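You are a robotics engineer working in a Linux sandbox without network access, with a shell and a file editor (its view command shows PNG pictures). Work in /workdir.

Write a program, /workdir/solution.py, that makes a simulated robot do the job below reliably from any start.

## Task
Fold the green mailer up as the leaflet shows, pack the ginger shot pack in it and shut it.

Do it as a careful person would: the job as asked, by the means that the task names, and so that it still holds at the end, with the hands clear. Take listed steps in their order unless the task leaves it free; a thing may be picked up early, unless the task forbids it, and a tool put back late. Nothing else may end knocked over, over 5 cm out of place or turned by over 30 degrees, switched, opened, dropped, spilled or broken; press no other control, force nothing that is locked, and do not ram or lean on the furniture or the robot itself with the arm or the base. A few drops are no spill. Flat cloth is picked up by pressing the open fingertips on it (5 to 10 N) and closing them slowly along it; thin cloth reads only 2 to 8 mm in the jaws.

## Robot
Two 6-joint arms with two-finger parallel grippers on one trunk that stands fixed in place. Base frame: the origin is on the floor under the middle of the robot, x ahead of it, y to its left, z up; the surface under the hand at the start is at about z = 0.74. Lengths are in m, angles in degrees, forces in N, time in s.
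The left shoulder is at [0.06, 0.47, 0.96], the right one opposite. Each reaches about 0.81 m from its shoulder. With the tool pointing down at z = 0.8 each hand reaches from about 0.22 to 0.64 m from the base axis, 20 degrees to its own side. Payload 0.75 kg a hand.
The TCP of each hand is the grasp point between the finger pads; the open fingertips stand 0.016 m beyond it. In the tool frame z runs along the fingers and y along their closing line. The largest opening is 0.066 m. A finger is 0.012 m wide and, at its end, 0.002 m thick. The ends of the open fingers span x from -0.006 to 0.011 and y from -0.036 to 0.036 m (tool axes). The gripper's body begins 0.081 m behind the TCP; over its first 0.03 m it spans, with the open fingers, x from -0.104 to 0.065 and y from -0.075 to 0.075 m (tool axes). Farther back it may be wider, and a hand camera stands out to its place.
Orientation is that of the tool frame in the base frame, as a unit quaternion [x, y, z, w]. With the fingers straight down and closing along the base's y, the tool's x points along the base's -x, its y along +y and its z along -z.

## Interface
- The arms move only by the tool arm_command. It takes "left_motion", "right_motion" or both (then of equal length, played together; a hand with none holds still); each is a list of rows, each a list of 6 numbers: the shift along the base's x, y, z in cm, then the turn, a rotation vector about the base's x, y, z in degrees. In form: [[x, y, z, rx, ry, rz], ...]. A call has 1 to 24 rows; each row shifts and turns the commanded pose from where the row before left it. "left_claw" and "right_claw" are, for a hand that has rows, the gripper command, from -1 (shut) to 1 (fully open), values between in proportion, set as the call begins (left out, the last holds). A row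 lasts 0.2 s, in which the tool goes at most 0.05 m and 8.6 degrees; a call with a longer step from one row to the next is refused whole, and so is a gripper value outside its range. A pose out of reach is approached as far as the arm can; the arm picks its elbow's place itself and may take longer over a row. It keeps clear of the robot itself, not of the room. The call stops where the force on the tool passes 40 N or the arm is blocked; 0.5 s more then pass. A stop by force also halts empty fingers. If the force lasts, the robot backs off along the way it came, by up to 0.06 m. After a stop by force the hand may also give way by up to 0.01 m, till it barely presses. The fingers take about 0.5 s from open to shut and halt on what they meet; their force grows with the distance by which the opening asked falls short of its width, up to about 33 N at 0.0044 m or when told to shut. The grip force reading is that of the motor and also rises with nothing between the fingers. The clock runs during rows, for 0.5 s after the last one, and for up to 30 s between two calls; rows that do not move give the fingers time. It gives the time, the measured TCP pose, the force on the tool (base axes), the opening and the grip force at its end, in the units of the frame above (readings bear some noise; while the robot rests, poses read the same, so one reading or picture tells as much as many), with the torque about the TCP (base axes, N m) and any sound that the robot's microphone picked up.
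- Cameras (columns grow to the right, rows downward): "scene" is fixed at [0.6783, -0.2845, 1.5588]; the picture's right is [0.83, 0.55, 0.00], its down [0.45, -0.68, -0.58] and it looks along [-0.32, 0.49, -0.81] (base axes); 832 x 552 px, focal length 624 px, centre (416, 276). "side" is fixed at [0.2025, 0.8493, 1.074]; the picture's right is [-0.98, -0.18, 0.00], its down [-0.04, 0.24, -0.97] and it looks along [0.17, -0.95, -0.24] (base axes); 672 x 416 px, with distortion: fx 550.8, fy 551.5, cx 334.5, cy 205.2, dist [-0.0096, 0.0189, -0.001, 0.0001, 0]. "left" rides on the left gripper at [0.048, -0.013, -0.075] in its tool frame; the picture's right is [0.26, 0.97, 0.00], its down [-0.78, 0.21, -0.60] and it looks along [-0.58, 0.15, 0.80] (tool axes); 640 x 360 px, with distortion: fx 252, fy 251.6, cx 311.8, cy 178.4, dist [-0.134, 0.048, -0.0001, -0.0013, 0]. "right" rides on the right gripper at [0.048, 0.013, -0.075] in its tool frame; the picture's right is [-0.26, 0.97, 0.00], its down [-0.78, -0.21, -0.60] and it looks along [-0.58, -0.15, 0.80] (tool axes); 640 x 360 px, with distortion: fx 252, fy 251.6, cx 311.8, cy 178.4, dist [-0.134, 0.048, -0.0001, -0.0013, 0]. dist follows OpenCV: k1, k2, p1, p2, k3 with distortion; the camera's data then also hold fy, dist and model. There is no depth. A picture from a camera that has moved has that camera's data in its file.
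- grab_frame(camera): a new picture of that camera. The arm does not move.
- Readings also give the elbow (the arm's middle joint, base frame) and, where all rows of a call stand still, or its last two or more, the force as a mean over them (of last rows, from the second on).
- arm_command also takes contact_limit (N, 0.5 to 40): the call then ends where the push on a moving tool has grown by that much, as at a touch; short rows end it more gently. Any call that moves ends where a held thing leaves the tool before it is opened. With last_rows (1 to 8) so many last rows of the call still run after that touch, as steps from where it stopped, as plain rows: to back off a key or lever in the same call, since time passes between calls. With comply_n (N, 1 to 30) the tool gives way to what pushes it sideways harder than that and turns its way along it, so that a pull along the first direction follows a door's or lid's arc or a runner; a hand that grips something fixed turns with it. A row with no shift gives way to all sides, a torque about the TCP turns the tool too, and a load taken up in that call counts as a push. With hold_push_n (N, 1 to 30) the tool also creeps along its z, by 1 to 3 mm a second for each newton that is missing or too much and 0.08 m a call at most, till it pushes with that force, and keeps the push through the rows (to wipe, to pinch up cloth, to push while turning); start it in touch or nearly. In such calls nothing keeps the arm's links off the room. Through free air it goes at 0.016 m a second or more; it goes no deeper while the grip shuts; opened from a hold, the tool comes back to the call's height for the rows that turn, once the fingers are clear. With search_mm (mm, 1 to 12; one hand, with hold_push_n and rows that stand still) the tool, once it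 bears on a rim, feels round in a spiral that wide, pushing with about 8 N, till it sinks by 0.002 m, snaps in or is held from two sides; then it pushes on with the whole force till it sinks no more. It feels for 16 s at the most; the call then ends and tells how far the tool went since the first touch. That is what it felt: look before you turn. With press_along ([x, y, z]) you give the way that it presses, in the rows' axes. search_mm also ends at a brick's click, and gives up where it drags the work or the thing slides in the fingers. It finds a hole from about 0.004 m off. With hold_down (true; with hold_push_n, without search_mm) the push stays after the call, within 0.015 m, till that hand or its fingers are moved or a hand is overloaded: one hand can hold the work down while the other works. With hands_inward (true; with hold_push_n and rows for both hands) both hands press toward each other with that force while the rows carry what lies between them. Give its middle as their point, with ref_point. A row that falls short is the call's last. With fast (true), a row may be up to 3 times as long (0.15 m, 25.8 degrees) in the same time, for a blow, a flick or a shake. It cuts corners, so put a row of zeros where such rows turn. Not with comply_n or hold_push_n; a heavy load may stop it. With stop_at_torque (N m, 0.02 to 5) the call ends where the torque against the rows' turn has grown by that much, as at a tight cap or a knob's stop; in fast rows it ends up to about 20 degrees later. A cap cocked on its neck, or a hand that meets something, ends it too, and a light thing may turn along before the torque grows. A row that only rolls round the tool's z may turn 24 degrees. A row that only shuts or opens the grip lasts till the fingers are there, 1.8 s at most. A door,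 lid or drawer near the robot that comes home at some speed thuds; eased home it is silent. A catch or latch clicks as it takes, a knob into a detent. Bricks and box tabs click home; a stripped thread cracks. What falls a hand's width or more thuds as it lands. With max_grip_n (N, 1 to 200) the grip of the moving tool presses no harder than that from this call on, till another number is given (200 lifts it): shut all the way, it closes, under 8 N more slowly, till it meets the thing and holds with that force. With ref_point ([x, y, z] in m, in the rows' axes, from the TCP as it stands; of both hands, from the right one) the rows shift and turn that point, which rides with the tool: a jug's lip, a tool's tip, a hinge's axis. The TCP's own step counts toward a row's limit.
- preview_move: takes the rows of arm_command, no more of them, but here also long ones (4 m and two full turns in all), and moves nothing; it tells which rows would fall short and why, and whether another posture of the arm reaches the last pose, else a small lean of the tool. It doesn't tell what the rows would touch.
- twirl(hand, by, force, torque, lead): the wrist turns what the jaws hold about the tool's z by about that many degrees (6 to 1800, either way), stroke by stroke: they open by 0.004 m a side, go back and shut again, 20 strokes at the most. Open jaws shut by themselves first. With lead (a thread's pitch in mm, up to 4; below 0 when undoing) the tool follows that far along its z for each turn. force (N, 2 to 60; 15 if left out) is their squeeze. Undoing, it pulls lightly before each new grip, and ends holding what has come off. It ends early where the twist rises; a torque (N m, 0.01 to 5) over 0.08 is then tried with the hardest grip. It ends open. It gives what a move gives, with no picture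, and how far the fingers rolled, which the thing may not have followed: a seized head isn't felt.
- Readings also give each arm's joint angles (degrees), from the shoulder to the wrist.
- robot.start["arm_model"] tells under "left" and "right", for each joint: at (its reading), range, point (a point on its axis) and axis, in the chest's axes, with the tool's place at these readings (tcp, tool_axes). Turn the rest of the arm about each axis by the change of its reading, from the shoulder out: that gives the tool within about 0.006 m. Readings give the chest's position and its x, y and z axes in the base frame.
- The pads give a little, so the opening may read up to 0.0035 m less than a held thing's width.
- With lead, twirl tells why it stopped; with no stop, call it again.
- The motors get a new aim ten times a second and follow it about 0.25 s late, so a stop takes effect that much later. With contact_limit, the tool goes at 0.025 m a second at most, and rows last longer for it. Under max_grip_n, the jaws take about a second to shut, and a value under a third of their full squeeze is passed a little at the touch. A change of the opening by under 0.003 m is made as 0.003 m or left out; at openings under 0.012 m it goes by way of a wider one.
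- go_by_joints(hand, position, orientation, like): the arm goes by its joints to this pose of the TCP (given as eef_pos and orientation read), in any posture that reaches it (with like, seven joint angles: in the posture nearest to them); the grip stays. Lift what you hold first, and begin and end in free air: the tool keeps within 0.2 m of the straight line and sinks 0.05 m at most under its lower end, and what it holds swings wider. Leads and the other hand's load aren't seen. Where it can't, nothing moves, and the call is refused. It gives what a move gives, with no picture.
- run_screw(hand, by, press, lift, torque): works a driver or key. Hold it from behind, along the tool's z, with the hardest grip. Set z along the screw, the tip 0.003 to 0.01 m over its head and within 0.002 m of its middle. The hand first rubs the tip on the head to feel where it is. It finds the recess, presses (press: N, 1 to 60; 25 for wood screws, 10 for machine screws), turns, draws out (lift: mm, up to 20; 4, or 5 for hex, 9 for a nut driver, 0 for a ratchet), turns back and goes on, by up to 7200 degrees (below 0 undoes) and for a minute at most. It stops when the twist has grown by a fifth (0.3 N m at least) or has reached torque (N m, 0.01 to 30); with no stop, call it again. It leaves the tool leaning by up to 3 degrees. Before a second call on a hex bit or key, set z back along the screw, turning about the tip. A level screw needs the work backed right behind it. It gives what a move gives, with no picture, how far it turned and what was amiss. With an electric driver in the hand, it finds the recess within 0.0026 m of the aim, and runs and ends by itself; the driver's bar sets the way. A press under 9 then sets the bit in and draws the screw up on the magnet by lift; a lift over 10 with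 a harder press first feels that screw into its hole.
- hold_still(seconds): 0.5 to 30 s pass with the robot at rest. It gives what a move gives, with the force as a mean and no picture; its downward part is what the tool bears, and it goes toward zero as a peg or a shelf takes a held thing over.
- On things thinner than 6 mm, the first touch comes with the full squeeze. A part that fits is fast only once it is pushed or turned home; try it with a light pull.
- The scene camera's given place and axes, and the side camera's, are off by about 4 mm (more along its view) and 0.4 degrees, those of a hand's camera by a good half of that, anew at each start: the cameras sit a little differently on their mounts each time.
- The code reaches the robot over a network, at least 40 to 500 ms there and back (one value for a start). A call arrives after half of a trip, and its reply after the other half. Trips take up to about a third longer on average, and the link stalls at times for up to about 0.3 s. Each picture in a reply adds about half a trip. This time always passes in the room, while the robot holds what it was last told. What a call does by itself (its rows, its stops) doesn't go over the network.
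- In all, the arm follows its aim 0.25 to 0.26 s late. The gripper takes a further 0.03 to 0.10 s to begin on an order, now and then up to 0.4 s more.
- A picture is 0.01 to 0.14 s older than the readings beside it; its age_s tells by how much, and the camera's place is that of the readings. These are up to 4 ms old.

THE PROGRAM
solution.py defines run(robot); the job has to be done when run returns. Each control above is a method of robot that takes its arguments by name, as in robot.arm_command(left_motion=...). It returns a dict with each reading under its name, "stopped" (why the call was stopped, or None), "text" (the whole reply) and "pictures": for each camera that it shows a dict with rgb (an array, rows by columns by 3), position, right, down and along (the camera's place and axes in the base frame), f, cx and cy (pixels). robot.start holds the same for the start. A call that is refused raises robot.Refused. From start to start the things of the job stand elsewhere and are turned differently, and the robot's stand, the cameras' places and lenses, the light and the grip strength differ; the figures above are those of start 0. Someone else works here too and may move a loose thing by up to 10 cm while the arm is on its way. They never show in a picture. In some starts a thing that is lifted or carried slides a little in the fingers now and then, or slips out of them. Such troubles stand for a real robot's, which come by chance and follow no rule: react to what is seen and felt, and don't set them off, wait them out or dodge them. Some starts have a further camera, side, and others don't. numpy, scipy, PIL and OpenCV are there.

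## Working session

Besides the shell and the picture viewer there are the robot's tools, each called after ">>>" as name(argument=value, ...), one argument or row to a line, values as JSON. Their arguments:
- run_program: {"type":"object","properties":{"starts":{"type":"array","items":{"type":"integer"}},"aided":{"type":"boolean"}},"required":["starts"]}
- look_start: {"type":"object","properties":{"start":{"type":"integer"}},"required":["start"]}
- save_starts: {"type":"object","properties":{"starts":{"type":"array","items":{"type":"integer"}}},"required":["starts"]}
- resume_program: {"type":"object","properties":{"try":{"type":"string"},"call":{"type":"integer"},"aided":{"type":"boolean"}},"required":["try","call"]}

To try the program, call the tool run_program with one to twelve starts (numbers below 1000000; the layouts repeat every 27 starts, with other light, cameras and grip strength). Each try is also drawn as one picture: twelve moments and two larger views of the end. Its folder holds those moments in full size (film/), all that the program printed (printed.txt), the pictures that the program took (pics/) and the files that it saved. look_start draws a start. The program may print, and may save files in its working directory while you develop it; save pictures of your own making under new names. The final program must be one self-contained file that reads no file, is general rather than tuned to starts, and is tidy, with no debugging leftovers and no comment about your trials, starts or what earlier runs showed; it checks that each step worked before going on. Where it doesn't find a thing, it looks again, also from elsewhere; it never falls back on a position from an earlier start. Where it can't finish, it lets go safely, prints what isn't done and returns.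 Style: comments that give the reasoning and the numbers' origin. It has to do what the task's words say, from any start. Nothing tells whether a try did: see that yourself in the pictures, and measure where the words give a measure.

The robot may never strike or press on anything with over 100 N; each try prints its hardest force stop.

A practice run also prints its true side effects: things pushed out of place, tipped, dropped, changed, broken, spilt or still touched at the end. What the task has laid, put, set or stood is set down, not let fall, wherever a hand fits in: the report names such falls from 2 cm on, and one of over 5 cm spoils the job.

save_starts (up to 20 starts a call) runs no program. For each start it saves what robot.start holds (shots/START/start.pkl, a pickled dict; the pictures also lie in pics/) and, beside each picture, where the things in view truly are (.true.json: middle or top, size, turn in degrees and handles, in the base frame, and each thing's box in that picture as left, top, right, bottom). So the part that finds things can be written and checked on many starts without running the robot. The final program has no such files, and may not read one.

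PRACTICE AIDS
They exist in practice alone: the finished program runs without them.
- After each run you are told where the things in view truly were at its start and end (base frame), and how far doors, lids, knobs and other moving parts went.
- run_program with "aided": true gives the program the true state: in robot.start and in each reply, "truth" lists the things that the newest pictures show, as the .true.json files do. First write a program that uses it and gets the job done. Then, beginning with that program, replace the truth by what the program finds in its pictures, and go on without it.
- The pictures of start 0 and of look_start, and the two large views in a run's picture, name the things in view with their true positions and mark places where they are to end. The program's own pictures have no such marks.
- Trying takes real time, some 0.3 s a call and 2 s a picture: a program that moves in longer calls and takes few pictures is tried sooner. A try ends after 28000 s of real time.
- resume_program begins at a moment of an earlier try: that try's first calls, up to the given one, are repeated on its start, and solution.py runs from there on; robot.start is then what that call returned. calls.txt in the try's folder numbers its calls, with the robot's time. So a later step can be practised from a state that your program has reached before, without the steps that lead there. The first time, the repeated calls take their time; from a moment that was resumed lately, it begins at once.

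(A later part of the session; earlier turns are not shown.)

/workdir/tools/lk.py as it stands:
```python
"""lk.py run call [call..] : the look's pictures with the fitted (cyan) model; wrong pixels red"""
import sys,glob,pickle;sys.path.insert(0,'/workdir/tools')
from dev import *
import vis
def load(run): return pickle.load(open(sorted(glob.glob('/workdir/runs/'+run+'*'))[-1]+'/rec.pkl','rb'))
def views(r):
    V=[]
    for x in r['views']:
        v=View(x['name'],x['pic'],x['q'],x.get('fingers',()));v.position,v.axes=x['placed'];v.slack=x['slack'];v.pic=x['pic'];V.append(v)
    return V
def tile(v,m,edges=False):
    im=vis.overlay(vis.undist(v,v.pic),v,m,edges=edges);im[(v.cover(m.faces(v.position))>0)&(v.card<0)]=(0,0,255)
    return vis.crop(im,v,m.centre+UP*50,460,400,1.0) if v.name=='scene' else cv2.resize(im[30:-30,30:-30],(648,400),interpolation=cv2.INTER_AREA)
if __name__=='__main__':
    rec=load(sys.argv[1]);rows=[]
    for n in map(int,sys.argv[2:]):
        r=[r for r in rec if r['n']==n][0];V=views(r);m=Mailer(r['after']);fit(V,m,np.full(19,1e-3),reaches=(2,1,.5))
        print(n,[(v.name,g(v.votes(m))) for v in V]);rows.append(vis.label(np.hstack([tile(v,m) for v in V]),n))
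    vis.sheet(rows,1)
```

>>> run_program(
  starts=[22,25,1,4,6,8,9,10],
  aided=true,
)

```text
start 22: the program ran to its end; ended at 1317 s after 743 calls; force stops 0; side effects: none; picture: runs/071_start22/film.png
truly, at the start (base frame, m): green mailer middle [0.4, 0.157, 0.741], turned -63.0 degrees; ginger shot pack middle [0.391, -0.134, 0.758], turned -171.0 degrees; green mailer inside top [0.404, 0.158, 0.743], turned -63.0 degrees; green mailer left back ear middle [0.419, 0.286, 0.741], turned to 0.0 degrees (shut 90.0, open 0.0); green mailer left outer wall middle [0.35, 0.257, 0.741], turned to -0.0 degrees (shut 90.0, open 0.0); green mailer left wall top middle [0.337, 0.282, 0.741], turned to 0.0 degrees (shut 90.0, open 0.0); green mailer left inner wall middle [0.325, 0.306, 0.741], turned to 0.0 degrees (shut 90.0, open 0.0); green mailer left lid wing middle [0.494, 0.309, 0.741], turned to 0.0 degrees (shut 90.0, open 0.0); green mailer back wall middle [0.469, 0.191, 0.741], turned to -0.0 degrees (shut 90.0, open 0.0); green mailer left front ear middle [0.285, 0.219, 0.741], turned to -0.0 degrees (shut 90.0, open 0.0); green mailer lid middle [0.535, 0.225, 0.741], turned to -0.0 degrees (shut 90.0, open 0.0); green mailer front wall middle [0.332, 0.122, 0.741], turned to 0.0 degrees (shut 90.0, open 0.0); green mailer right front ear middle [0.381, 0.027, 0.741], turned to -0.0 degrees (shut 90.0, open 0.0); green mailer tuck flap middle [0.599, 0.256, 0.741], turned to 0.0 degrees (shut 90.0, open 0.0); green mailer right back ear middle [0.515, 0.094, 0.741], turned to 0.0 degrees (shut 90.0, open 0.0); green mailer right lid wing middle [0.579, 0.141, 0.741], turned to 0.0 degrees (shut 90.0, open 0.0)
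truly, at the end (base frame, m): green mailer middle [0.359, 0.0, 0.741], turned -98.0 degrees; ginger shot pack middle [0.362, 0.001, 0.761], turned -97.0 degrees; green mailer inside top [0.363, 0.0, 0.743], turned -98.0 degrees; pineapple cube middle [0.36, -0.275, 0.764], turned -111.0 degrees; kale wad middle [0.431, -0.25, 0.764], turned -85.0 degrees; green mailer right wall top middle [0.348, -0.084, 0.789], turned to 92.7 degrees (shut 90.0, open 0.0); green mailer left wall top middle [0.37, 0.085, 0.79], turned to 87.4 degrees (shut 90.0, open 0.0); green mailer right outer wall middle [0.347, -0.088, 0.766], turned to 89.4 degrees (shut 90.0, open 0.0); green mailer left front ear middle [0.34, 0.088, 0.764], turned to 89.4 degrees (shut 90.0, open 0.0); green mailer left outer wall middle [0.371, 0.088, 0.766], turned to 89.4 degrees (shut 90.0, open 0.0); kale wad middle [0.427, -0.307, 0.764], turned -98.0 degrees; pineapple cube middle [0.355, -0.335, 0.764], turned -97.0 degrees; green mailer right back ear middle [0.377, -0.088, 0.764], turned to 89.5 degrees (shut 90.0, open 0.0); green mailer right inner wall middle [0.348, -0.081, 0.766], turned to 86.5 degrees (shut 90.0, open 0.0); green mailer left inner wall middle [0.37, 0.081, 0.766], turned to 91.8 degrees (shut 90.0, open 0.0); green mailer right lid wing middle [0.349, -0.072, 0.77], turned to 103.3 degrees (shut 90.0, open 0.0)
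truly, parts that move: green mailer left back ear turns from 90 (shut) to 0 (open) degrees: 0 at the start, -10 to 151.1 on the way, 89.5 at the end; green mailer left outer wall turns from 90 (shut) to 0 (open) degrees: -0 at the start, -0 to 90.6 on the way, 89.4 at the end; green mailer left wall top turns from 90 (shut) to 0 (open) degrees: 0 at the start, 0 to 99.4 on the way, 87.4 at the end; green mailer left inner wall turns from 90 (shut) to 0 (open) degrees: 0 at the start, 0 to 107.7 on the way, 91.8 at the end; green mailer left lid wing turns from 90 (shut) to 0 (open) degrees: 0 at the start, 0 to 172 on the way, 101.5 at the end; green mailer back wall turns from 90 (shut) to 0 (open) degrees: -0 at the start, -0 to 140.8 on the way, 91.4 at the end; green mailer left front ear turns from 90 (shut) to 0 (open) degrees: -0 at the start, -11.5 to 142.9 on the way, 89.4 at the end; green mailer lid turns from 90 (shut) to 0 (open) degrees: -0 at the start, -2 to 91.3 on the way, 91.3 at the end

start 25: the program ran to its end; ended at 1266 s after 634 calls; force stops 0; side effects: none; picture: runs/071_start25/film.png
truly, at the start (base frame, m): green mailer middle [0.284, 0.126, 0.741], turned -80.0 degrees; ginger shot pack middle [0.513, -0.018, 0.758], turned 21.0 degrees; green mailer inside top [0.288, 0.127, 0.743], turned -80.0 degrees; green mailer left back ear middle [0.339, 0.246, 0.741], turned to 0.0 degrees (shut 90.0, open 0.0); green mailer left lid wing middle [0.418, 0.246, 0.741], turned to 0.0 degrees (shut 90.0, open 0.0); green mailer left wall top middle [0.259, 0.264, 0.741], turned to 0.0 degrees (shut 90.0, open 0.0); green mailer left outer wall middle [0.264, 0.237, 0.741], turned to -0.0 degrees (shut 90.0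, open 0.0); green mailer left inner wall middle [0.254, 0.29, 0.741], turned to 0.0 degrees (shut 90.0, open 0.0); green mailer right inner wall middle [0.314, -0.038, 0.741], turned to 0.0 degrees (shut 90.0, open 0.0); green mailer right wall top middle [0.309, -0.011, 0.741], turned to 0.0 degrees (shut 90.0, open 0.0); green mailer back wall middle [0.36, 0.14, 0.741], turned to -0.0 degrees (shut 90.0, open 0.0); green mailer right outer wall middle [0.304, 0.016, 0.741], turned to 0.0 degrees (shut 90.0, open 0.0); green mailer right back ear middle [0.378, 0.034, 0.741], turned to 0.0 degrees (shut 90.0, open 0.0); green mailer lid middle [0.433, 0.154, 0.741], turned to -0.0 degrees (shut 90.0, open 0.0); green mailer left front ear middle [0.191, 0.219, 0.741], turned to -0.0 degrees (shut 90.0, open 0.0); green mailer right front ear middle [0.23, 0.007, 0.741], turned to -0.0 degrees (shut 90.0, open 0.0)
truly, at the end (base frame, m): green mailer middle [0.339, 0.004, 0.741], turned -94.0 degrees; ginger shot pack middle [0.359, 0.004, 0.761], turned 84.0 degrees; green mailer inside top [0.343, 0.003, 0.743], turned -94.0 degrees; pineapple cube middle [0.36, -0.225, 0.764], turned -111.0 degrees; pineapple cube middle [0.355, -0.285, 0.764], turned -97.0 degrees; kale wad middle [0.431, -0.185, 0.764], turned -87.0 degrees; green mailer right wall top middle [0.332, -0.081, 0.789], turned to 94.3 degrees (shut 90.0, open 0.0); green mailer left wall top middle [0.345, 0.089, 0.789], turned to 94.4 degrees (shut 90.0, open 0.0); kale wad middle [0.427, -0.257, 0.764], turned -98.0 degrees; green mailer right outer wall middle [0.332, -0.085, 0.766], turned to 89.4 degrees (shut 90.0, open 0.0); small chopping board middle [0.395, -0.285, 0.746], turned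 -90.0 degrees; green mailer right back ear middle [0.362, -0.083, 0.764], turned to 89.5 degrees (shut 90.0, open 0.0); green mailer left outer wall middle [0.345, 0.092, 0.766], turned to 89.4 degrees (shut 90.0, open 0.0); green mailer right lid wing middle [0.332, -0.07, 0.774], turned to 99.7 degrees (shut 90.0, open 0.0); green mailer right inner wall middle [0.333, -0.078, 0.765], turned to 84.8 degrees (shut 90.0, open 0.0); green mailer left front ear middle [0.315, 0.091, 0.764], turned to 89.4 degrees (shut 90.0, open 0.0)
truly, parts that move: green mailer left back ear turns from 90 (shut) to 0 (open) degrees: 0 at the start, -24.4 to 148.3 on the way, 89.4 at the end; green mailer left lid wing turns from 90 (shut) to 0 (open) degrees: 0 at the start, 0 to 172 on the way, 101.1 at the end; green mailer left wall top turns from 90 (shut) to 0 (open) degrees: 0 at the start, 0 to 99.8 on the way, 94.4 at the end; green mailer left outer wall turns from 90 (shut) to 0 (open) degrees: -0 at the start, -0.7 to 90.6 on the way, 89.4 at the end; green mailer left inner wall turns from 90 (shut) to 0 (open) degrees: 0 at the start, 0 to 99.8 on the way, 84.8 at the end; green mailer right inner wall turns from 90 (shut) to 0 (open) degrees: 0 at the start, 0 to 100.1 on the way, 84.8 at the end; green mailer right wall top turns from 90 (shut) to 0 (open) degrees: 0 at the start, -0.2 to 99.7 on the way, 94.3 at the end; green mailer back wall turns from 90 (shut) to 0 (open) degrees: -0 at the start, -0 to 146.6 on the way, 91.4 at the end
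While shutting the lid: the left hand has not got to where it was sent.

start 1: the program ran to its end; ended at 1193 s after 620 calls; force stops 0; side effects: none; picture: runs/071_start1/film.png
truly, at the start (base frame, m): green mailer middle [0.311, 0.012, 0.741], turned -81.0 degrees; ginger shot pack middle [0.465, -0.211, 0.758], turned 86.0 degrees; green mailer inside top [0.315, 0.012, 0.743], turned -81.0 degrees; green mailer right inner wall middle [0.337, -0.153, 0.741], turned to 0.0 degrees (shut 90.0, open 0.0); green mailer back wall middle [0.386, 0.024, 0.741], turned to -0.0 degrees (shut 90.0, open 0.0); green mailer right wall top middle [0.333, -0.126, 0.741], turned to 0.0 degrees (shut 90.0, open 0.0); green mailer left back ear middle [0.368, 0.13, 0.741], turned to 0.0 degrees (shut 90.0, open 0.0); green mailer left outer wall middle [0.293, 0.123, 0.741], turned to -0.0 degrees (shut 90.0, open 0.0); green mailer right outer wall middle [0.328, -0.099, 0.741], turned to 0.0 degrees (shut 90.0, open 0.0); green mailer left wall top middle [0.289, 0.15, 0.741], turned to 0.0 degrees (shut 90.0, open 0.0); kale wad middle [0.431, -0.35, 0.764], turned -85.0 degrees; green mailer right back ear middle [0.402, -0.083, 0.741], turned to 0.0 degrees (shut 90.0, open 0.0); green mailer lid middle [0.46, 0.036, 0.741], turned to -0.0 degrees (shut 90.0, open 0.0); green mailer left lid wing middle [0.447, 0.129, 0.741], turned to 0.0 degrees (shut 90.0, open 0.0); green mailer front wall middle [0.235, 0.0, 0.741], turned to 0.0 degrees (shut 90.0, open 0.0); pineapple cube middle [0.36, -0.375, 0.764], turned -111.0 degrees
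truly, at the end (base frame, m): green mailer middle [0.35, 0.01, 0.741], turned -98.0 degrees; ginger shot pack middle [0.354, 0.008, 0.761], turned 82.0 degrees; green mailer inside top [0.354, 0.009, 0.743], turned -98.0 degrees; green mailer right wall top middle [0.339, -0.075, 0.789], turned to 93.4 degrees (shut 90.0, open 0.0); green mailer left wall top middle [0.361, 0.094, 0.789], turned to 91.8 degrees (shut 90.0, open 0.0); green mailer right outer wall middle [0.338, -0.078, 0.766], turned to 89.4 degrees (shut 90.0, open 0.0); green mailer right back ear middle [0.368, -0.079, 0.764], turned to 89.5 degrees (shut 90.0, open 0.0); green mailer left front ear middle [0.331, 0.098, 0.764], turned to 89.4 degrees (shut 90.0, open 0.0); green mailer left outer wall middle [0.362, 0.097, 0.766], turned to 89.4 degrees (shut 90.0, open 0.0); green mailer right inner wall middle [0.339, -0.071, 0.765], turned to 85.7 degrees (shut 90.0, open 0.0); green mailer right lid wing middle [0.34, -0.063, 0.77], turned to 103.4 degrees (shut 90.0, open 0.0); green mailer left inner wall middle [0.361, 0.09, 0.766], turned to 87.3 degrees (shut 90.0, open 0.0); green mailer right front ear middle [0.309, -0.071, 0.764], turned to 89.4 degrees (shut 90.0, open 0.0); green mailer left lid wing middle [0.36, 0.083, 0.77], turned to 101.6 degrees (shut 90.0, open 0.0); green mailer left back ear middle [0.39, 0.09, 0.764], turned to 89.5 degrees (shut 90.0, open 0.0); kale wad middle [0.431, -0.35, 0.764], turned -85.0 degrees
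truly, parts that move: green mailer right inner wall turns from 90 (shut) to 0 (open) degrees: 0 at the start, 0 to 100.7 on the way, 85.7 at the end; green mailer back wall turns from 90 (shut) to 0 (open) degrees: -0 at the start, -0 to 144 on the way, 91.4 at the end; green mailer right wall top turns from 90 (shut) to 0 (open) degrees: 0 at the start, -0.2 to 99 on the way, 93.4 at the end; green mailer left back ear turns from 90 (shut) to 0 (open) degrees: 0 at the start, -17.6 to 148 on the way, 89.5 at the end; green mailer left outer wall turns from 90 (shut) to 0 (open) degrees: -0 at the start, -0 to 90.6 on the way, 89.4 at the end; green mailer right outer wall turns from 90 (shut) to 0 (open) degrees: 0 at the start, 0 to 90.8 on the way, 89.4 at the end; green mailer left wall top turns from 90 (shut) to 0 (open) degrees: 0 at the start, 0 to 99.8 on the way, 91.8 at the end; green mailer right back ear turns from 90 (shut) to 0 (open) degrees: 0 at the start, -17.6 to 151.7 on the way, 89.5 at the end

start 4: the program ran to its end; ended at 1431 s after 726 calls; force stops 0; side effects: none; picture: runs/071_start4/film.png
truly, at the start (base frame, m): green mailer middle [0.274, -0.063, 0.741], turned -94.0 degrees; ginger shot pack middle [0.568, -0.273, 0.758], turned 27.0 degrees; green mailer inside top [0.278, -0.064, 0.743], turned -94.0 degrees; green mailer left outer wall middle [0.282, 0.049, 0.741], turned to -0.0 degrees (shut 90.0, open 0.0); green mailer left wall top middle [0.284, 0.076, 0.741], turned to 0.0 degrees (shut 90.0, open 0.0); green mailer left back ear middle [0.357, 0.039, 0.741], turned to 0.0 degrees (shut 90.0, open 0.0); green mailer left front ear middle [0.207, 0.049, 0.741], turned to -0.0 degrees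 (shut 90.0, open 0.0); green mailer left inner wall middle [0.286, 0.103, 0.741], turned to 0.0 degrees (shut 90.0, open 0.0); green mailer back wall middle [0.351, -0.069, 0.741], turned to -0.0 degrees (shut 90.0, open 0.0); green mailer front wall middle [0.198, -0.058, 0.741], turned to -0.0 degrees (shut 90.0, open 0.0); green mailer left lid wing middle [0.433, 0.02, 0.741], turned to 0.0 degrees (shut 90.0, open 0.0); kale wad middle [0.431, -0.35, 0.764], turned -85.0 degrees; green mailer lid middle [0.425, -0.074, 0.741], turned to -0.0 degrees (shut 90.0, open 0.0); pineapple cube middle [0.36, -0.375, 0.764], turned -111.0 degrees; kale wad middle [0.427, -0.407, 0.764], turned -98.0 degrees; green mailer right outer wall middle [0.267, -0.176, 0.741], turned to 0.0 degrees (shut 90.0, open 0.0)
truly, at the end (base frame, m): green mailer middle [0.361, 0.01, 0.741], turned -94.0 degrees; ginger shot pack middle [0.363, 0.007, 0.761], turned 86.0 degrees; green mailer inside top [0.365, 0.01, 0.743], turned -94.0 degrees; green mailer left wall top middle [0.367, 0.095, 0.789], turned to 92.0 degrees (shut 90.0, open 0.0); green mailer right wall top middle [0.355, -0.075, 0.789], turned to 90.8 degrees (shut 90.0, open 0.0); green mailer left outer wall middle [0.368, 0.098, 0.766], turned to 89.4 degrees (shut 90.0, open 0.0); green mailer left front ear middle [0.337, 0.097, 0.764], turned to 89.4 degrees (shut 90.0, open 0.0); green mailer right outer wall middle [0.355, -0.078, 0.766], turned to 89.4 degrees (shut 90.0, open 0.0); green mailer left inner wall middle [0.367, 0.091, 0.766], turned to 87.2 degrees (shut 90.0, open 0.0); green mailer left lid wing middle [0.366, 0.083, 0.77], turned to 102.0 degrees (shut 90.0, open 0.0); green mailer right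 inner wall middle [0.355, -0.071, 0.766], turned to 88.4 degrees (shut 90.0, open 0.0); green mailer right front ear middle [0.325, -0.073, 0.764], turned to 89.4 degrees (shut 90.0, open 0.0); green mailer right back ear middle [0.384, -0.077, 0.763], turned to 89.5 degrees (shut 90.0, open 0.0); green mailer right lid wing middle [0.356, -0.063, 0.77], turned to 102.9 degrees (shut 90.0, open 0.0); green mailer left back ear middle [0.396, 0.093, 0.763], turned to 89.5 degrees (shut 90.0, open 0.0); kale wad middle [0.431, -0.35, 0.764], turned -85.0 degrees
truly, parts that move: green mailer left outer wall turns from 90 (shut) to 0 (open) degrees: -0 at the start, -0 to 90.6 on the way, 89.4 at the end; green mailer left wall top turns from 90 (shut) to 0 (open) degrees: 0 at the start, 0 to 99.9 on the way, 92 at the end; green mailer left back ear turns from 90 (shut) to 0 (open) degrees: 0 at the start, -14 to 150.9 on the way, 89.5 at the end; green mailer left front ear turns from 90 (shut) to 0 (open) degrees: -0 at the start, -11.9 to 143.3 on the way, 89.4 at the end; green mailer left inner wall turns from 90 (shut) to 0 (open) degrees: 0 at the start, 0 to 99.6 on the way, 87.2 at the end; green mailer back wall turns from 90 (shut) to 0 (open) degrees: -0 at the start, -0 to 142.7 on the way, 91.5 at the end; green mailer front wall turns from 90 (shut) to 0 (open) degrees: -0 at the start, -0 to 140.2 on the way, 89 at the end; green mailer left lid wing turns from 90 (shut) to 0 (open) degrees: 0 at the start, 0 to 172 on the way, 102 at the end

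start 6: the program ran to its end; ended at 1384 s after 765 calls; force stops 0; side effects: none; picture: runs/071_start6/film.png
truly, at the start (base frame, m): green mailer middle [0.333, 0.093, 0.741], turned -111.0 degrees; ginger shot pack middle [0.421, -0.131, 0.758], turned -167.0 degrees; green mailer inside top [0.336, 0.091, 0.743], turned -111.0 degrees; green mailer right back ear middle [0.365, -0.034, 0.741], turned to 0.0 degrees (shut 90.0, open 0.0); green mailer right inner wall middle [0.274, -0.063, 0.741], turned to 0.0 degrees (shut 90.0, open 0.0); green mailer right wall top middle [0.283, -0.038, 0.741], turned to 0.0 degrees (shut 90.0, open 0.0); green mailer right outer wall middle [0.293, -0.012, 0.741], turned to 0.0 degrees (shut 90.0, open 0.0); green mailer front wall middle [0.261, 0.12, 0.741], turned to 0.0 degrees (shut 90.0, open 0.0); green mailer left outer wall middle [0.372, 0.198, 0.741], turned to -0.0 degrees (shut 90.0, open 0.0); green mailer left front ear middle [0.3, 0.22, 0.741], turned to -0.0 degrees (shut 90.0, open 0.0); green mailer right lid wing middle [0.443, -0.049, 0.741], turned to 0.0 degrees (shut 90.0, open 0.0); green mailer left wall top middle [0.382, 0.224, 0.741], turned to 0.0 degrees (shut 90.0, open 0.0); kale wad middle [0.381, -0.25, 0.764], turned -85.0 degrees; green mailer back wall middle [0.404, 0.066, 0.741], turned to -0.0 degrees (shut 90.0, open 0.0); green mailer left back ear middle [0.441, 0.167, 0.741], turned to 0.0 degrees (shut 90.0, open 0.0); green mailer left inner wall middle [0.391, 0.249, 0.741], turned to 0.0 degrees (shut 90.0, open 0.0)
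truly, at the end (base frame, m): green mailer middle [0.354, 0.001, 0.741], turned -102.0 degrees; ginger shot pack middle [0.352, -0.002, 0.761], turned -103.0 degrees; green mailer inside top [0.358, 0.001, 0.743], turned -102.0 degrees; kale wad middle [0.381, -0.25, 0.764], turned -85.0 degrees; pineapple cube middle [0.31, -0.275, 0.764], turned -111.0 degrees; green mailer right wall top middle [0.337, -0.082, 0.789], turned to 94.0 degrees (shut 90.0, open 0.0); kale wad middle [0.377, -0.307, 0.764], turned -98.0 degrees; green mailer left wall top middle [0.372, 0.085, 0.789], turned to 90.5 degrees (shut 90.0, open 0.0); green mailer right back ear middle [0.366, -0.088, 0.763], turned to 89.5 degrees (shut 90.0, open 0.0); green mailer right outer wall middle [0.336, -0.085, 0.766], turned to 89.4 degrees (shut 90.0, open 0.0); green mailer left front ear middle [0.342, 0.091, 0.764], turned to 89.4 degrees (shut 90.0, open 0.0); green mailer left outer wall middle [0.372, 0.088, 0.766], turned to 89.4 degrees (shut 90.0, open 0.0); green mailer right inner wall middle [0.338, -0.078, 0.765], turned to 85.1 degrees (shut 90.0, open 0.0); green mailer left inner wall middle [0.371, 0.081, 0.766], turned to 88.6 degrees (shut 90.0, open 0.0); green mailer right lid wing middle [0.339, -0.07, 0.77], turned to 103.1 degrees (shut 90.0, open 0.0); pineapple cube middle [0.305, -0.335, 0.764], turned -97.0 degrees
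truly, parts that move: green mailer right back ear turns from 90 (shut) to 0 (open) degrees: 0 at the start, -12.2 to 149 on the way, 89.5 at the end; green mailer right inner wall turns from 90 (shut) to 0 (open) degrees: 0 at the start, 0 to 98.6 on the way, 85.1 at the end; green mailer right wall top turns from 90 (shut) to 0 (open) degrees: 0 at the start, -0.2 to 98.2 on the way, 94 at the end; green mailer right outer wall turns from 90 (shut) to 0 (open) degrees: 0 at the start, 0 to 90.6 on the way, 89.4 at the end; green mailer front wall turns from 90 (shut) to 0 (open) degrees: 0 at the start, 0 to 139.4 on the way, 89 at the end; green mailer left outer wall turns from 90 (shut) to 0 (open) degrees: -0 at the start, -0 to 90.6 on the way, 89.4 at the end; green mailer left front ear turns from 90 (shut) to 0 (open) degrees: -0 at the start, -10.1 to 146.7 on the way, 89.4 at the end; green mailer right lid wing turns from 90 (shut) to 0 (open) degrees: 0 at the start, 0 to 172 on the way, 103.1 at the end
While shutting the lid: the left hand has not got to where it was sent.
While shutting the lid: the left hand has not got to where it was sent.

start 8: the program ran to its end; ended at 1188 s after 634 calls; force stops 0; side effects: none; picture: runs/071_start8/film.png
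truly, at the start (base frame, m): green mailer middle [0.281, 0.052, 0.741], turned -100.0 degrees; ginger shot pack middle [0.394, -0.21, 0.758], turned 71.0 degrees; green mailer inside top [0.285, 0.051, 0.743], turned -100.0 degrees; green mailer left back ear middle [0.374, 0.145, 0.741], turned to 0.0 degrees (shut 90.0, open 0.0); green mailer left lid wing middle [0.448, 0.119, 0.741], turned to 0.0 degrees (shut 90.0, open 0.0); green mailer left outer wall middle [0.3, 0.162, 0.741], turned to -0.0 degrees (shut 90.0, open 0.0); green mailer back wall middle [0.357, 0.039, 0.741], turned to -0.0 degrees (shut 90.0, open 0.0); green mailer left wall top middle [0.305, 0.189, 0.741], turned to 0.0 degrees (shut 90.0, open 0.0); green mailer lid middle [0.431, 0.026, 0.741], turned to -0.0 degrees (shut 90.0, open 0.0); green mailer left inner wall middle [0.309, 0.216, 0.741], turned to 0.0 degrees (shut 90.0, open 0.0); green mailer tuck flap middle [0.501, 0.014, 0.741], turned to 0.0 degrees (shut 90.0, open 0.0); green mailer left front ear middle [0.225, 0.17, 0.741], turned to -0.0 degrees (shut 90.0, open 0.0); green mailer right inner wall middle [0.253, -0.113, 0.741], turned to 0.0 degrees (shut 90.0, open 0.0); green mailer right back ear middle [0.337, -0.067, 0.741], turned to 0.0 degrees (shut 90.0, open 0.0); green mailer right wall top middle [0.258, -0.086, 0.741], turned to 0.0 degrees (shut 90.0, open 0.0); green mailer right outer wall middle [0.262, -0.059, 0.741], turned to 0.0 degrees (shut 90.0, open 0.0)
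truly, at the end (base frame, m): green mailer middle [0.357, 0.007, 0.741], turned -97.0 degrees; ginger shot pack middle [0.36, 0.004, 0.761], turned 83.0 degrees; green mailer inside top [0.361, 0.007, 0.743], turned -97.0 degrees; green mailer left wall top middle [0.367, 0.092, 0.789], turned to 91.9 degrees (shut 90.0, open 0.0); green mailer right wall top middle [0.347, -0.077, 0.789], turned to 94.0 degrees (shut 90.0, open 0.0); green mailer left outer wall middle [0.367, 0.095, 0.766], turned to 89.4 degrees (shut 90.0, open 0.0); green mailer left front ear middle [0.337, 0.095, 0.764], turned to 89.4 degrees (shut 90.0, open 0.0); green mailer right outer wall middle [0.347, -0.081, 0.766], turned to 89.4 degrees (shut 90.0, open 0.0); green mailer right back ear middle [0.376, -0.081, 0.764], turned to 89.5 degrees (shut 90.0, open 0.0); green mailer left inner wall middle [0.366, 0.088, 0.766], turned to 87.3 degrees (shut 90.0, open 0.0); green mailer right inner wall middle [0.347, -0.074, 0.765], turned to 85.2 degrees (shut 90.0, open 0.0); green mailer left lid wing middle [0.366, 0.08, 0.77], turned to 101.6 degrees (shut 90.0, open 0.0); green mailer right lid wing middle [0.348, -0.065, 0.77], turned to 103.4 degrees (shut 90.0, open 0.0); green mailer right front ear middle [0.317, -0.074, 0.764], turned to 89.4 degrees (shut 90.0, open 0.0); green mailer left back ear middle [0.396, 0.088, 0.764], turned to 89.5 degrees (shut 90.0, open 0.0); kale wad middle [0.381, -0.35, 0.764], turned -85.0 degrees
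truly, parts that move: green mailer left back ear turns from 90 (shut) to 0 (open) degrees: 0 at the start, -18.3 to 147.1 on the way, 89.5 at the end; green mailer left lid wing turns from 90 (shut) to 0 (open) degrees: 0 at the start, 0 to 172 on the way, 101.6 at the end; green mailer left outer wall turns from 90 (shut) to 0 (open) degrees: -0 at the start, -0 to 90.6 on the way, 89.4 at the end; green mailer back wall turns from 90 (shut) to 0 (open) degrees: -0 at the start, -0 to 144.3 on the way, 91.2 at the end; green mailer left wall top turns from 90 (shut) to 0 (open) degrees: 0 at the start, 0 to 99.8 on the way, 91.9 at the end; green mailer lid turns from 90 (shut) to 0 (open) degrees: -0 at the start, -1.7 to 91.5 on the way, 91.5 at the end; green mailer left inner wall turns from 90 (shut) to 0 (open) degrees: 0 at the start, 0 to 107.8 on the way, 87.3 at the end; green mailer tuck flap turns from 90 (shut) to 0 (open) degrees: 0 at the start, -0.1 to 117.8 on the way, 88 at the end

start 9: the program ran to its end; ended at 1424 s after 736 calls; force stops 0; side effects: none; picture: runs/071_start9/film.png
truly, at the start (base frame, m): green mailer middle [0.314, 0.214, 0.741], turned -84.0 degrees; ginger shot pack middle [0.448, -0.11, 0.758], turned -9.0 degrees; green mailer inside top [0.318, 0.215, 0.743], turned -84.0 degrees; green mailer right inner wall middle [0.332, 0.049, 0.741], turned to 0.0 degrees (shut 90.0, open 0.0); green mailer right wall top middle [0.329, 0.075, 0.741], turned to 0.0 degrees (shut 90.0, open 0.0); green mailer right outer wall middle [0.326, 0.102, 0.741], turned to -0.0 degrees (shut 90.0, open 0.0); green mailer right front ear middle [0.25, 0.099, 0.741], turned to -0.0 degrees (shut 90.0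, open 0.0); green mailer right back ear middle [0.4, 0.115, 0.741], turned to 0.0 degrees (shut 90.0, open 0.0); green mailer left inner wall middle [0.296, 0.38, 0.741], turned to 0.0 degrees (shut 90.0, open 0.0); green mailer left back ear middle [0.377, 0.329, 0.741], turned to 0.0 degrees (shut 90.0, open 0.0); green mailer left wall top middle [0.299, 0.353, 0.741], turned to 0.0 degrees (shut 90.0, open 0.0); green mailer left lid wing middle [0.456, 0.324, 0.741], turned to 0.0 degrees (shut 90.0, open 0.0); green mailer front wall middle [0.238, 0.206, 0.741], turned to 0.0 degrees (shut 90.0, open 0.0); green mailer left outer wall middle [0.302, 0.326, 0.741], turned to -0.0 degrees (shut 90.0, open 0.0); green mailer right lid wing middle [0.476, 0.137, 0.741], turned to 0.0 degrees (shut 90.0, open 0.0); green mailer back wall middle [0.39, 0.223, 0.741], turned to -0.0 degrees (shut 90.0, open 0.0)
truly, at the end (base frame, m): green mailer middle [0.365, 0.003, 0.741], turned -113.0 degrees; ginger shot pack middle [0.359, 0.001, 0.761], turned 67.0 degrees; green mailer inside top [0.369, 0.002, 0.743], turned -113.0 degrees; kale wad middle [0.381, -0.25, 0.764], turned -85.0 degrees; pineapple cube middle [0.31, -0.275, 0.764], turned -111.0 degrees; green mailer right lid wing middle [0.344, -0.067, 0.822], turned to 103.4 degrees (shut 90.0, open 0.0); green mailer right wall top middle [0.332, -0.075, 0.789], turned to 93.6 degrees (shut 90.0, open 0.0); kale wad middle [0.377, -0.307, 0.764], turned -98.0 degrees; green mailer left lid wing middle [0.401, 0.069, 0.822], turned to 100.4 degrees (shut 90.0, open 0.0); green mailer right back ear middle [0.359, -0.087, 0.764], turned to 89.5 degrees (shut 90.0, open 0.0); green mailer left wall top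 middle [0.398, 0.082, 0.79], turned to 83.1 degrees (shut 90.0, open 0.0); green mailer left front ear middle [0.37, 0.093, 0.764], turned to 89.4 degrees (shut 90.0, open 0.0); green mailer right outer wall middle [0.331, -0.078, 0.766], turned to 89.4 degrees (shut 90.0, open 0.0); green mailer right inner wall middle [0.333, -0.072, 0.765], turned to 85.5 degrees (shut 90.0, open 0.0); green mailer left outer wall middle [0.399, 0.085, 0.766], turned to 89.4 degrees (shut 90.0, open 0.0); pineapple cube middle [0.305, -0.335, 0.764], turned -97.0 degrees
truly, parts that move: green mailer right inner wall turns from 90 (shut) to 0 (open) degrees: 0 at the start, 0 to 100.7 on the way, 85.5 at the end; green mailer right wall top turns from 90 (shut) to 0 (open) degrees: 0 at the start, -0.2 to 97.3 on the way, 93.6 at the end; green mailer right outer wall turns from 90 (shut) to 0 (open) degrees: -0 at the start, -0 to 90.8 on the way, 89.4 at the end; green mailer right front ear turns from 90 (shut) to 0 (open) degrees: -0 at the start, -6.8 to 150.1 on the way, 89.4 at the end; green mailer right back ear turns from 90 (shut) to 0 (open) degrees: 0 at the start, -16.5 to 150.2 on the way, 89.5 at the end; green mailer left inner wall turns from 90 (shut) to 0 (open) degrees: 0 at the start, 0 to 100.2 on the way, 96 at the end; green mailer left back ear turns from 90 (shut) to 0 (open) degrees: 0 at the start, -16.5 to 147.6 on the way, 89.5 at the end; green mailer left wall top turns from 90 (shut) to 0 (open) degrees: 0 at the start, 0 to 99.8 on the way, 83.1 at the end
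While shutting the lid: the left hand has not got to where it was sent.
While shutting the lid: the left hand has not got to where it was sent.
While shutting the lid: the left hand has not got to where it was sent.
While shutting the lid: the left hand has not got to where it was sent.

start 10: the program ran to its end; ended at 1301 s after 651 calls; force stops 0; side effects: none; picture: runs/071_start10/film.png
truly, at the start (base frame, m): green mailer middle [0.326, 0.103, 0.741], turned -68.0 degrees; ginger shot pack middle [0.427, -0.116, 0.758], turned 15.0 degrees; green mailer inside top [0.33, 0.104, 0.743], turned -68.0 degrees; green mailer right inner wall middle [0.387, -0.052, 0.741], turned to 0.0 degrees (shut 90.0, open 0.0); green mailer right wall top middle [0.378, -0.027, 0.741], turned to 0.0 degrees (shut 90.0, open 0.0); green mailer right front ear middle [0.296, -0.025, 0.741], turned to -0.0 degrees (shut 90.0, open 0.0); green mailer right outer wall middle [0.368, -0.002, 0.741], turned to 0.0 degrees (shut 90.0, open 0.0); green mailer right back ear middle [0.436, 0.03, 0.741], turned to 0.0 degrees (shut 90.0, open 0.0); green mailer front wall middle [0.255, 0.075, 0.741], turned to 0.0 degrees (shut 90.0, open 0.0); kale wad middle [0.381, -0.3, 0.764], turned -85.0 degrees; green mailer left outer wall middle [0.285, 0.207, 0.741], turned to -0.0 degrees (shut 90.0, open 0.0); green mailer back wall middle [0.397, 0.131, 0.741], turned to -0.0 degrees (shut 90.0, open 0.0); green mailer left back ear middle [0.357, 0.23, 0.741], turned to 0.0 degrees (shut 90.0, open 0.0); green mailer left wall top middle [0.275, 0.233, 0.741], turned to 0.0 degrees (shut 90.0, open 0.0); pineapple cube middle [0.31, -0.325, 0.764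], turned -111.0 degrees; green mailer left front ear middle [0.217, 0.175, 0.741], turned to -0.0 degrees (shut 90.0, open 0.0)
truly, at the end (base frame, m): green mailer middle [0.365, 0.003, 0.741], turned -95.0 degrees; ginger shot pack middle [0.365, 0.002, 0.761], turned 84.0 degrees; green mailer inside top [0.369, 0.002, 0.743], turned -95.0 degrees; kale wad middle [0.381, -0.3, 0.764], turned -85.0 degrees; green mailer left wall top middle [0.372, 0.088, 0.789], turned to 92.0 degrees (shut 90.0, open 0.0); green mailer right wall top middle [0.357, -0.082, 0.789], turned to 91.4 degrees (shut 90.0, open 0.0); green mailer left outer wall middle [0.372, 0.091, 0.766], turned to 89.4 degrees (shut 90.0, open 0.0); green mailer left front ear middle [0.342, 0.09, 0.764], turned to 89.4 degrees (shut 90.0, open 0.0); green mailer right outer wall middle [0.357, -0.086, 0.766], turned to 89.4 degrees (shut 90.0, open 0.0); pineapple cube middle [0.31, -0.325, 0.764], turned -111.0 degrees; green mailer left inner wall middle [0.372, 0.084, 0.766], turned to 87.1 degrees (shut 90.0, open 0.0); green mailer left lid wing middle [0.371, 0.076, 0.77], turned to 102.0 degrees (shut 90.0, open 0.0); green mailer right back ear middle [0.387, -0.085, 0.764], turned to 89.5 degrees (shut 90.0, open 0.0); green mailer right inner wall middle [0.358, -0.078, 0.766], turned to 87.8 degrees (shut 90.0, open 0.0); green mailer right front ear middle [0.327, -0.08, 0.764], turned to 89.4 degrees (shut 90.0, open 0.0); green mailer right lid wing middle [0.359, -0.07, 0.77], turned to 103.4 degrees (shut 90.0, open 0.0)
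truly, parts that move: green mailer right inner wall turns from 90 (shut) to 0 (open) degrees: 0 at the start, 0 to 108.1 on the way, 87.8 at the end; green mailer right wall top turns from 90 (shut) to 0 (open) degrees: 0 at the start, -0.2 to 98.8 on the way, 91.4 at the end; green mailer right front ear turns from 90 (shut) to 0 (open) degrees: -0 at the start, -14.1 to 149.5 on the way, 89.4 at the end; green mailer right outer wall turns from 90 (shut) to 0 (open) degrees: 0 at the start, 0 to 90.8 on the way, 89.4 at the end; green mailer right back ear turns from 90 (shut) to 0 (open) degrees: 0 at the start, -21.2 to 151 on the way, 89.5 at the end; green mailer front wall turns from 90 (shut) to 0 (open) degrees: 0 at the start, 0 to 141.3 on the way, 89.3 at the end; green mailer left outer wall turns from 90 (shut) to 0 (open) degrees: -0 at the start, -0 to 90.6 on the way, 89.4 at the end; green mailer back wall turns from 90 (shut) to 0 (open) degrees: -0 at the start, -0 to 145.4 on the way, 91.3 at the end
```

```bash
cd /workdir; for s in 9 25; do echo "--- $s"; sed -n '/^== 11 /,$p' runs/071_start$s/log.txt | grep -vE "back_off|leave|enter" | sed -E 's/ (Lbe|Lfe|Rbe|Rfe|Rtop|Rinner|Ltop|Linner)=[0-9]+\/[0-9]+//g' | cut -c1-140 | head -24; done; for s in 22 1 4 8 10 6; do echo "--- $s"; sed -n '/^== 11 /,$p' runs/071_start$s/log.txt | grep -E "shut_lid.* l\(|TROUBLE|STOP" | cut -c1-130 | head -12; done
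```

```text
--- 9
== 11 call 615 clock 1189 real 1223
L 622 shut_lid:1771 351,5,2 err -0.3,-1.2,0.1 doubt 0.024
. 623 shut_lid:1772 r(71,77,29) e(1,2,-1) w0/24 | -0,-1,0
. 624 shut_lid:1773 r(62,55,21) e(1,-1,1) w0/24 | -1,-1,-0
. 625 shut_lid:1774 l(46,-29,194) e(0,1,4) w34/0 | -1,-1,-0
  626 shut_lid:1775 l(42,-32,143) e(-3,-2,1) w34/1 | -1,-1,-0 lid=2 tuck=111
  628 shut_lid:1776 l(-24,-31,75) e(5,-1,15) w35/8 | 2,0,-1 back=92 lid=60 tuck=119 pack(-1,-5,20,-1,t0)
TROUBLE 628 Trouble('the left hand has not got to where it was sent')
L 644 stand_by:1831 356,6,-3 err -0.7,-0.6,-0.0 doubt 0.030 lid=22/20 tuck=66/70
L 651 shut_lid:1771 356,7,-3 err -0.4,-1.4,0.0 doubt 0.027 lid=22/20 tuck=67/70
. 652 shut_lid:1772 r(71,75,32) e(1,0,2) w0/26 | -0,-1,0
. 653 shut_lid:1773 r(61,56,21) e(1,1,1) w0/26 | -1,-1,-0
. 654 shut_lid:1774 l(-5,-29,176) e(-1,1,2) w34/0 | -1,-1,-0
  655 shut_lid:1775 l(13,-30,129) e(-0,1,0) w34/1 | -1,-1,-0 lid=22 tuck=115
  656 shut_lid:1776 l(-22,-34,75) e(6,-4,15) w36/12 | 1,-3,-1 lid=61 tuck=119 pack(-1,-6,20,-1,t0)
TROUBLE 656 Trouble('the left hand has not got to where it was sent')
L 672 stand_by:1831 357,7,-6 err -0.5,-0.6,-0.1 doubt 0.046 lid=28/25
L 679 shut_lid:1771 356,8,-6 err 0.5,-1.3,0.1 doubt 0.029 lid=28/25
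. 680 shut_lid:1772 r(72,74,29) e(2,-1,-1) w0/26 | 0,-1,0
  681 shut_lid:1773 r(62,56,18) e(1,1,-1) w0/26 | -0,-1,-0 pack(-2,-6,21,-1,t0)
. 682 shut_lid:1774 l(-17,-32,166) e(-1,-2,-0) w34/0 | -0,-1,-0
  683 shut_lid:1775 l(4,-31,123) e(-1,-1,-0) w34/1 | -0,-1,-0 lid=28 tuck=115
  684 shut_lid:1776 l(-18,-30,75) e(11,-0,15) w36/10 | 9,2,-6 lid=61 tuck=119 pack(-1,-5,20,-1,t0)
TROUBLE 684 Trouble('the left hand has not got to where it was sent')
--- 25
== 11 call 580 clock 1154 real 1182
L 587 shut_lid:1771 358,6,0 err 0.8,-2.5,0.2 doubt 0.035
. 588 shut_lid:1772 r(71,74,30) e(1,-1,-0) w0/25 | 1,-2,0
. 589 shut_lid:1773 r(62,56,20) e(1,1,1) w0/25 | 0,-2,-0
. 590 shut_lid:1774 l(47,-27,190) e(0,3,0) w34/0 | 0,-2,-0
  591 shut_lid:1775 l(43,-33,144) e(-2,-3,2) w34/1 | 0,-2,-0 tuck=108
  593 shut_lid:1776 l(-17,-42,95) e(11,-11,34) w38/31 | -9,-12,1 lid=44 tuck=119 pack(11,1,22,0,t2)
TROUBLE 593 Trouble('the left hand has not got to where it was sent')
L 610 stand_by:1831 351,6,-1 err -0.1,-1.5,-0.0 doubt 0.037 lid=17/15 tuck=69/73 Rwing=104/100
L 617 shut_lid:1771 350,6,-2 err 1.1,-2.2,0.2 doubt 0.035 tuck=71/73 Louter=93/89 Lwing=104/101 Rwing=104/100
. 618 shut_lid:1772 r(70,75,31) e(0,0,1) w0/25 | 1,-2,1
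. 619 shut_lid:1773 r(62,54,20) e(1,-1,1) w0/25 | 0,-2,-0
. 620 shut_lid:1774 l(5,-30,177) e(-2,-0,-2) w34/0 | 0,-2,-0
  621 shut_lid:1775 l(21,-27,134) e(2,3,1) w34/1 | 0,-2,-0 tuck=112
  622 shut_lid:1776 l(-21,-29,63) e(8,1,4) w34/2 | 1,-3,-0 lid=70 tuck=126
  623 shut_lid:1777 l(-33,-30,69) e(5,-0,3) w35/4 | -6,-3,-1 back=92 tuck=116 pack(20,2,21,-2,t0)
  624 press_lid:1784 l(-41,-29,62) e(3,1,2) w42/0 | -10,-3,-2 lid=77 tuck=100 pack(21,1,21,-2,t0)
  625 press_lid:1784 l(-42,-29,54) e(3,1,3) w42/0 | -10,-3,-2 lid=84 tuck=95
  626 press_lid:1784 l(-43,-29,52) e(3,1,4) w42/1 | -10,-3,-2 lid=87 tuck=93
  628 press_lid:1788 l(-43,-29,122) e(0,1,1) w42/0 | -10,-2,-3 pack(20,2,21,-2,t0)
. 629 shut_lid:1779 r(81,159,90) e(1,-1,0) w0/25 | -10,-2,-3
L 634 stand_by:1831 339,6,-4 err 0.3,-0.7,-0.0 doubt 0.036 back=89/91 lid=87/87 tuck=90/93 Louter=92/89 Lwing=104/101 Rwing=104/100
== 12 call 634 clock 1265 real 1290
== end call 634 clock 1265 real 1290
--- 22
. 728 shut_lid:1774 l(46,-30,189) e(-1,0,-1) w34/0 | -1,-0,0
  729 shut_lid:1775 l(44,-31,144) e(-2,-1,1) w34/0 | -1,-0,0 lid=2 tuck=110
  731 shut_lid:1776 l(-26,-30,63) e(3,-0,3) w34/3 | 2,-1,-0 back=92 lid=70 tuck=119 pack(3,1,21,0,t0)
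  732 shut_lid:1777 l(-34,-28,67) e(3,2,1) w33/0 | 3,2,-6 lid=73 tuck=102 pack(3,1,21,1,t0)
--- 1
. 605 shut_lid:1774 l(44,-31,189) e(-2,-1,-1) w34/0 | -1,-1,-0
  606 shut_lid:1775 l(44,-31,144) e(-1,-1,2) w34/1 | -1,-1,-0 tuck=109
  608 shut_lid:1776 l(-24,-32,66) e(5,-2,6) w33/3 | 3,-2,-1 back=92 lid=69 tuck=118 pack(4,-1,21,-0,t0)
  609 shut_lid:1777 l(-33,-30,70) e(4,0,4) w33/3 | 0,-1,-5 lid=71 tuck=102 pack(4,-1,21,-1,t0)
--- 4
. 712 shut_lid:1774 l(43,-30,187) e(-0,0,-2) w34/0 | -1,0,-0
  713 shut_lid:1775 l(41,-32,144) e(-2,-1,2) w34/0 | -1,0,-0 lid=1 tuck=113
  714 shut_lid:1776 l(-26,-30,62) e(3,0,2) w34/3 | 6,1,-3 back=92 lid=73 tuck=117 pack(2,-3,21,1,t0)
  715 shut_lid:1777 l(-35,-31,67) e(2,-1,2) w33/0 | 7,2,-4 lid=75 tuck=101
--- 8
. 617 shut_lid:1774 l(47,-30,190) e(0,-0,-0) w34/0 | -1,-0,-0
  618 shut_lid:1775 l(44,-30,145) e(-1,0,3) w34/0 | -1,-0,-0 tuck=109
  620 shut_lid:1776 l(-26,-30,64) e(3,0,4) w35/3 | 1,-0,-1 lid=69 tuck=118 pack(3,-2,21,-0,t0)
  STOP 621 shut_lid:1777 stopped in row 6 (left hand): the held thing left the tool; the commanded pose is now the measured one
  623 shut_lid:1777 l(-39,-29,63) e(-1,1,-3) w34/0 | -3,0,-6 lid=76 pack(3,-3,21,-1,t0)
. 623 shut_lid:1777 l(-39,-29,63) e(-1,1,-3) w34/0 | -3,0,-6
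--- 10
. 636 shut_lid:1774 l(44,-32,190) e(-1,-2,0) w34/0 | -1,-2,0
  637 shut_lid:1775 l(40,-31,141) e(-4,-1,-1) w34/0 | -1,-2,0 tuck=114
  639 shut_lid:1776 l(-28,-29,63) e(1,1,4) w32/3 | 4,-0,-1 lid=72 pack(0,-1,21,-0,t0)
  640 shut_lid:1777 l(-36,-29,66) e(2,1,0) w35/0 | 6,2,-4 lid=76 tuck=100 pack(1,-1,21,-1,t0)
--- 6
. 691 shut_lid:1774 l(45,-29,190) e(-1,1,-0) w34/0 | 0,-2,-0
  692 shut_lid:1775 l(43,-31,143) e(-2,-1,2) w34/1 | 0,-2,-0 tuck=110
  694 shut_lid:1776 l(-23,-33,74) e(6,-3,14) w36/9 | 1,-2,0 lid=60 tuck=119
TROUBLE 694 Trouble('the left hand has not got to where it was sent')
  STOP 695 back_off:1819 stopped in row 8 (left hand): the held thing left the tool; the commanded pose is now the measured one
. 720 shut_lid:1774 l(5,-29,177) e(0,1,-1) w33/0 | 0,-2,-0
  721 shut_lid:1775 l(18,-30,132) e(-0,0,1) w34/0 | 0,-2,0 tuck=112
  722 shut_lid:1776 l(-22,-32,74) e(7,-2,14) w36/8 | 1,-2,-0 lid=62 tuck=119
TROUBLE 722 Trouble('the left hand has not got to where it was sent')
  STOP 723 back_off:1819 stopped in row 8 (left hand): the held thing left the tool; the commanded pose is now the measured one
  STOP 725 back_off:1819 stopped in row 8 (left hand): the held thing left the tool; the commanded pose is now the measured one
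. 751 shut_lid:1774 l(-17,-29,165) e(-1,1,-1) w34/0 | -0,-1,-0
```

```bash
cd /workdir; sed -n '/^== 8 /,/^== 11 /p' runs/071_start25/log.txt | grep -vE "^\.|back_off|leave|enter" | sed -E 's/ (Lbe|Lfe|Rbe|Rfe|Rtop|Rinner|Ltop|Linner)=[0-9]+\/[0-9]+//g' | grep -E "pack\(|^L|wing=|tuck=" | cut -c1-140 | head -50; python3 tools/lk.py 071_start25 587 610
```

```text
  502 put_pack_in:1654 r(204,198,43) e(-0,-1,-2) w53/8 | 0,-1,1 pack(201,-202,40,-15,t0) inhand(3,-1,2)
  504 put_pack_in:1655 r(-8,-3,91) e(2,-1,-1) w53/8 | -0,-1,0 pack(-7,1,89,-0,t15) inhand(3,-1,2)
  505 put_pack_in:1657 r(-3,-3,43) e(2,-1,-1) w53/9 | -0,-1,0 pack(-2,1,41,0,t15) inhand(3,-1,2)
  506 set_down:1643 r(-1,-2,29) e(2,-1,-2) w53/8 | -0,-1,0 pack(0,-0,27,0,t15) inhand(3,-0,2)
  507 release_pack:1139 r(2,-3,30) e(5,-1,-1) w61/0 | -1,-1,0 lid=-1 pack(5,1,21,0,t0) inhand(4,1,9)
L 512 put_pack_in:1663 355,2,1 err -0.9,-0.9,0.2 doubt 0.019
L 518 stand_by:1831 355,3,1 err -0.8,-1.7,0.3 doubt 0.026
L 523 hold_tuck:1687 355,3,1 err -0.5,-1.9,0.3 doubt 0.030
L 530 hold_tuck:1694 356,3,1 err -0.0,-1.1,-0.1 doubt 0.041
  534 squeeze_wing:1711 l(41,69,119) e(-4,-2,1) w36/1 | 0,-1,-0 Lwing=103
  535 squeeze_wing:1713 l(45,50,118) e(-2,-0,-0) w27/0 | 0,-1,-0 Lwing=139
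  536 squeeze_wing:1714 l(51,50,118) e(-2,0,-0) w5/33 | -2,-1,1 Lwing=172
  538 release_wing:1719 l(51,50,117) e(-2,-0,-1) w50/0 | -1,-1,1 Lwing=135
  539 release_wing:1720 l(53,123,125) e(-1,-2,2) w50/0 | -1,-1,0 Lwing=102
L 547 stand_by:1831 355,3,2 err -0.3,-1.3,0.3 doubt 0.032
L 552 hold_tuck:1687 355,2,1 err -0.4,-0.9,0.5 doubt 0.020
L 559 hold_tuck:1694 355,3,1 err -0.0,-2.2,-0.0 doubt 0.024
  563 squeeze_wing:1711 r(44,70,119) e(-1,-2,1) w36/0 | 0,-2,-0 Rwing=113
  564 squeeze_wing:1713 r(47,49,118) e(-0,-1,-0) w27/0 | 0,-2,-0 Rwing=150
  565 squeeze_wing:1714 r(50,48,117) e(-3,-2,-1) w6/33 | -0,-2,-0 Rwing=172
  568 release_tuck:1699 l(54,1,152) e(-1,1,2) w33/0 | -0,-2,-1 pack(5,1,22,0,t2)
  571 fold_right_wing:1751 l(46,-27,144) e(1,3,2) w35/1 | 3,-0,-0 tuck=109 pack(4,1,21,-0,t0)
  573 fold_right_wing:1755 l(44,159,189) e(-0,-1,0) w35/0 | 3,0,-1 tuck=63
  574 release_wing:1719 r(54,49,115) e(0,-1,-2) w40/0 | 4,0,-1 Rwing=144
  575 release_wing:1720 r(54,124,122) e(-0,-1,-1) w40/0 | 3,0,-1 lid=-1 Rwing=104
L 580 stand_by:1831 359,5,1 err -0.8,-0.9,0.2 doubt 0.046 tuck=62/63
587 [('left', '10725,581'), ('right', '10065,300'), ('scene', '8812,1139')]
610 [('left', '11079,350'), ('right', '10845,278'), ('scene', '7163,502')]
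```

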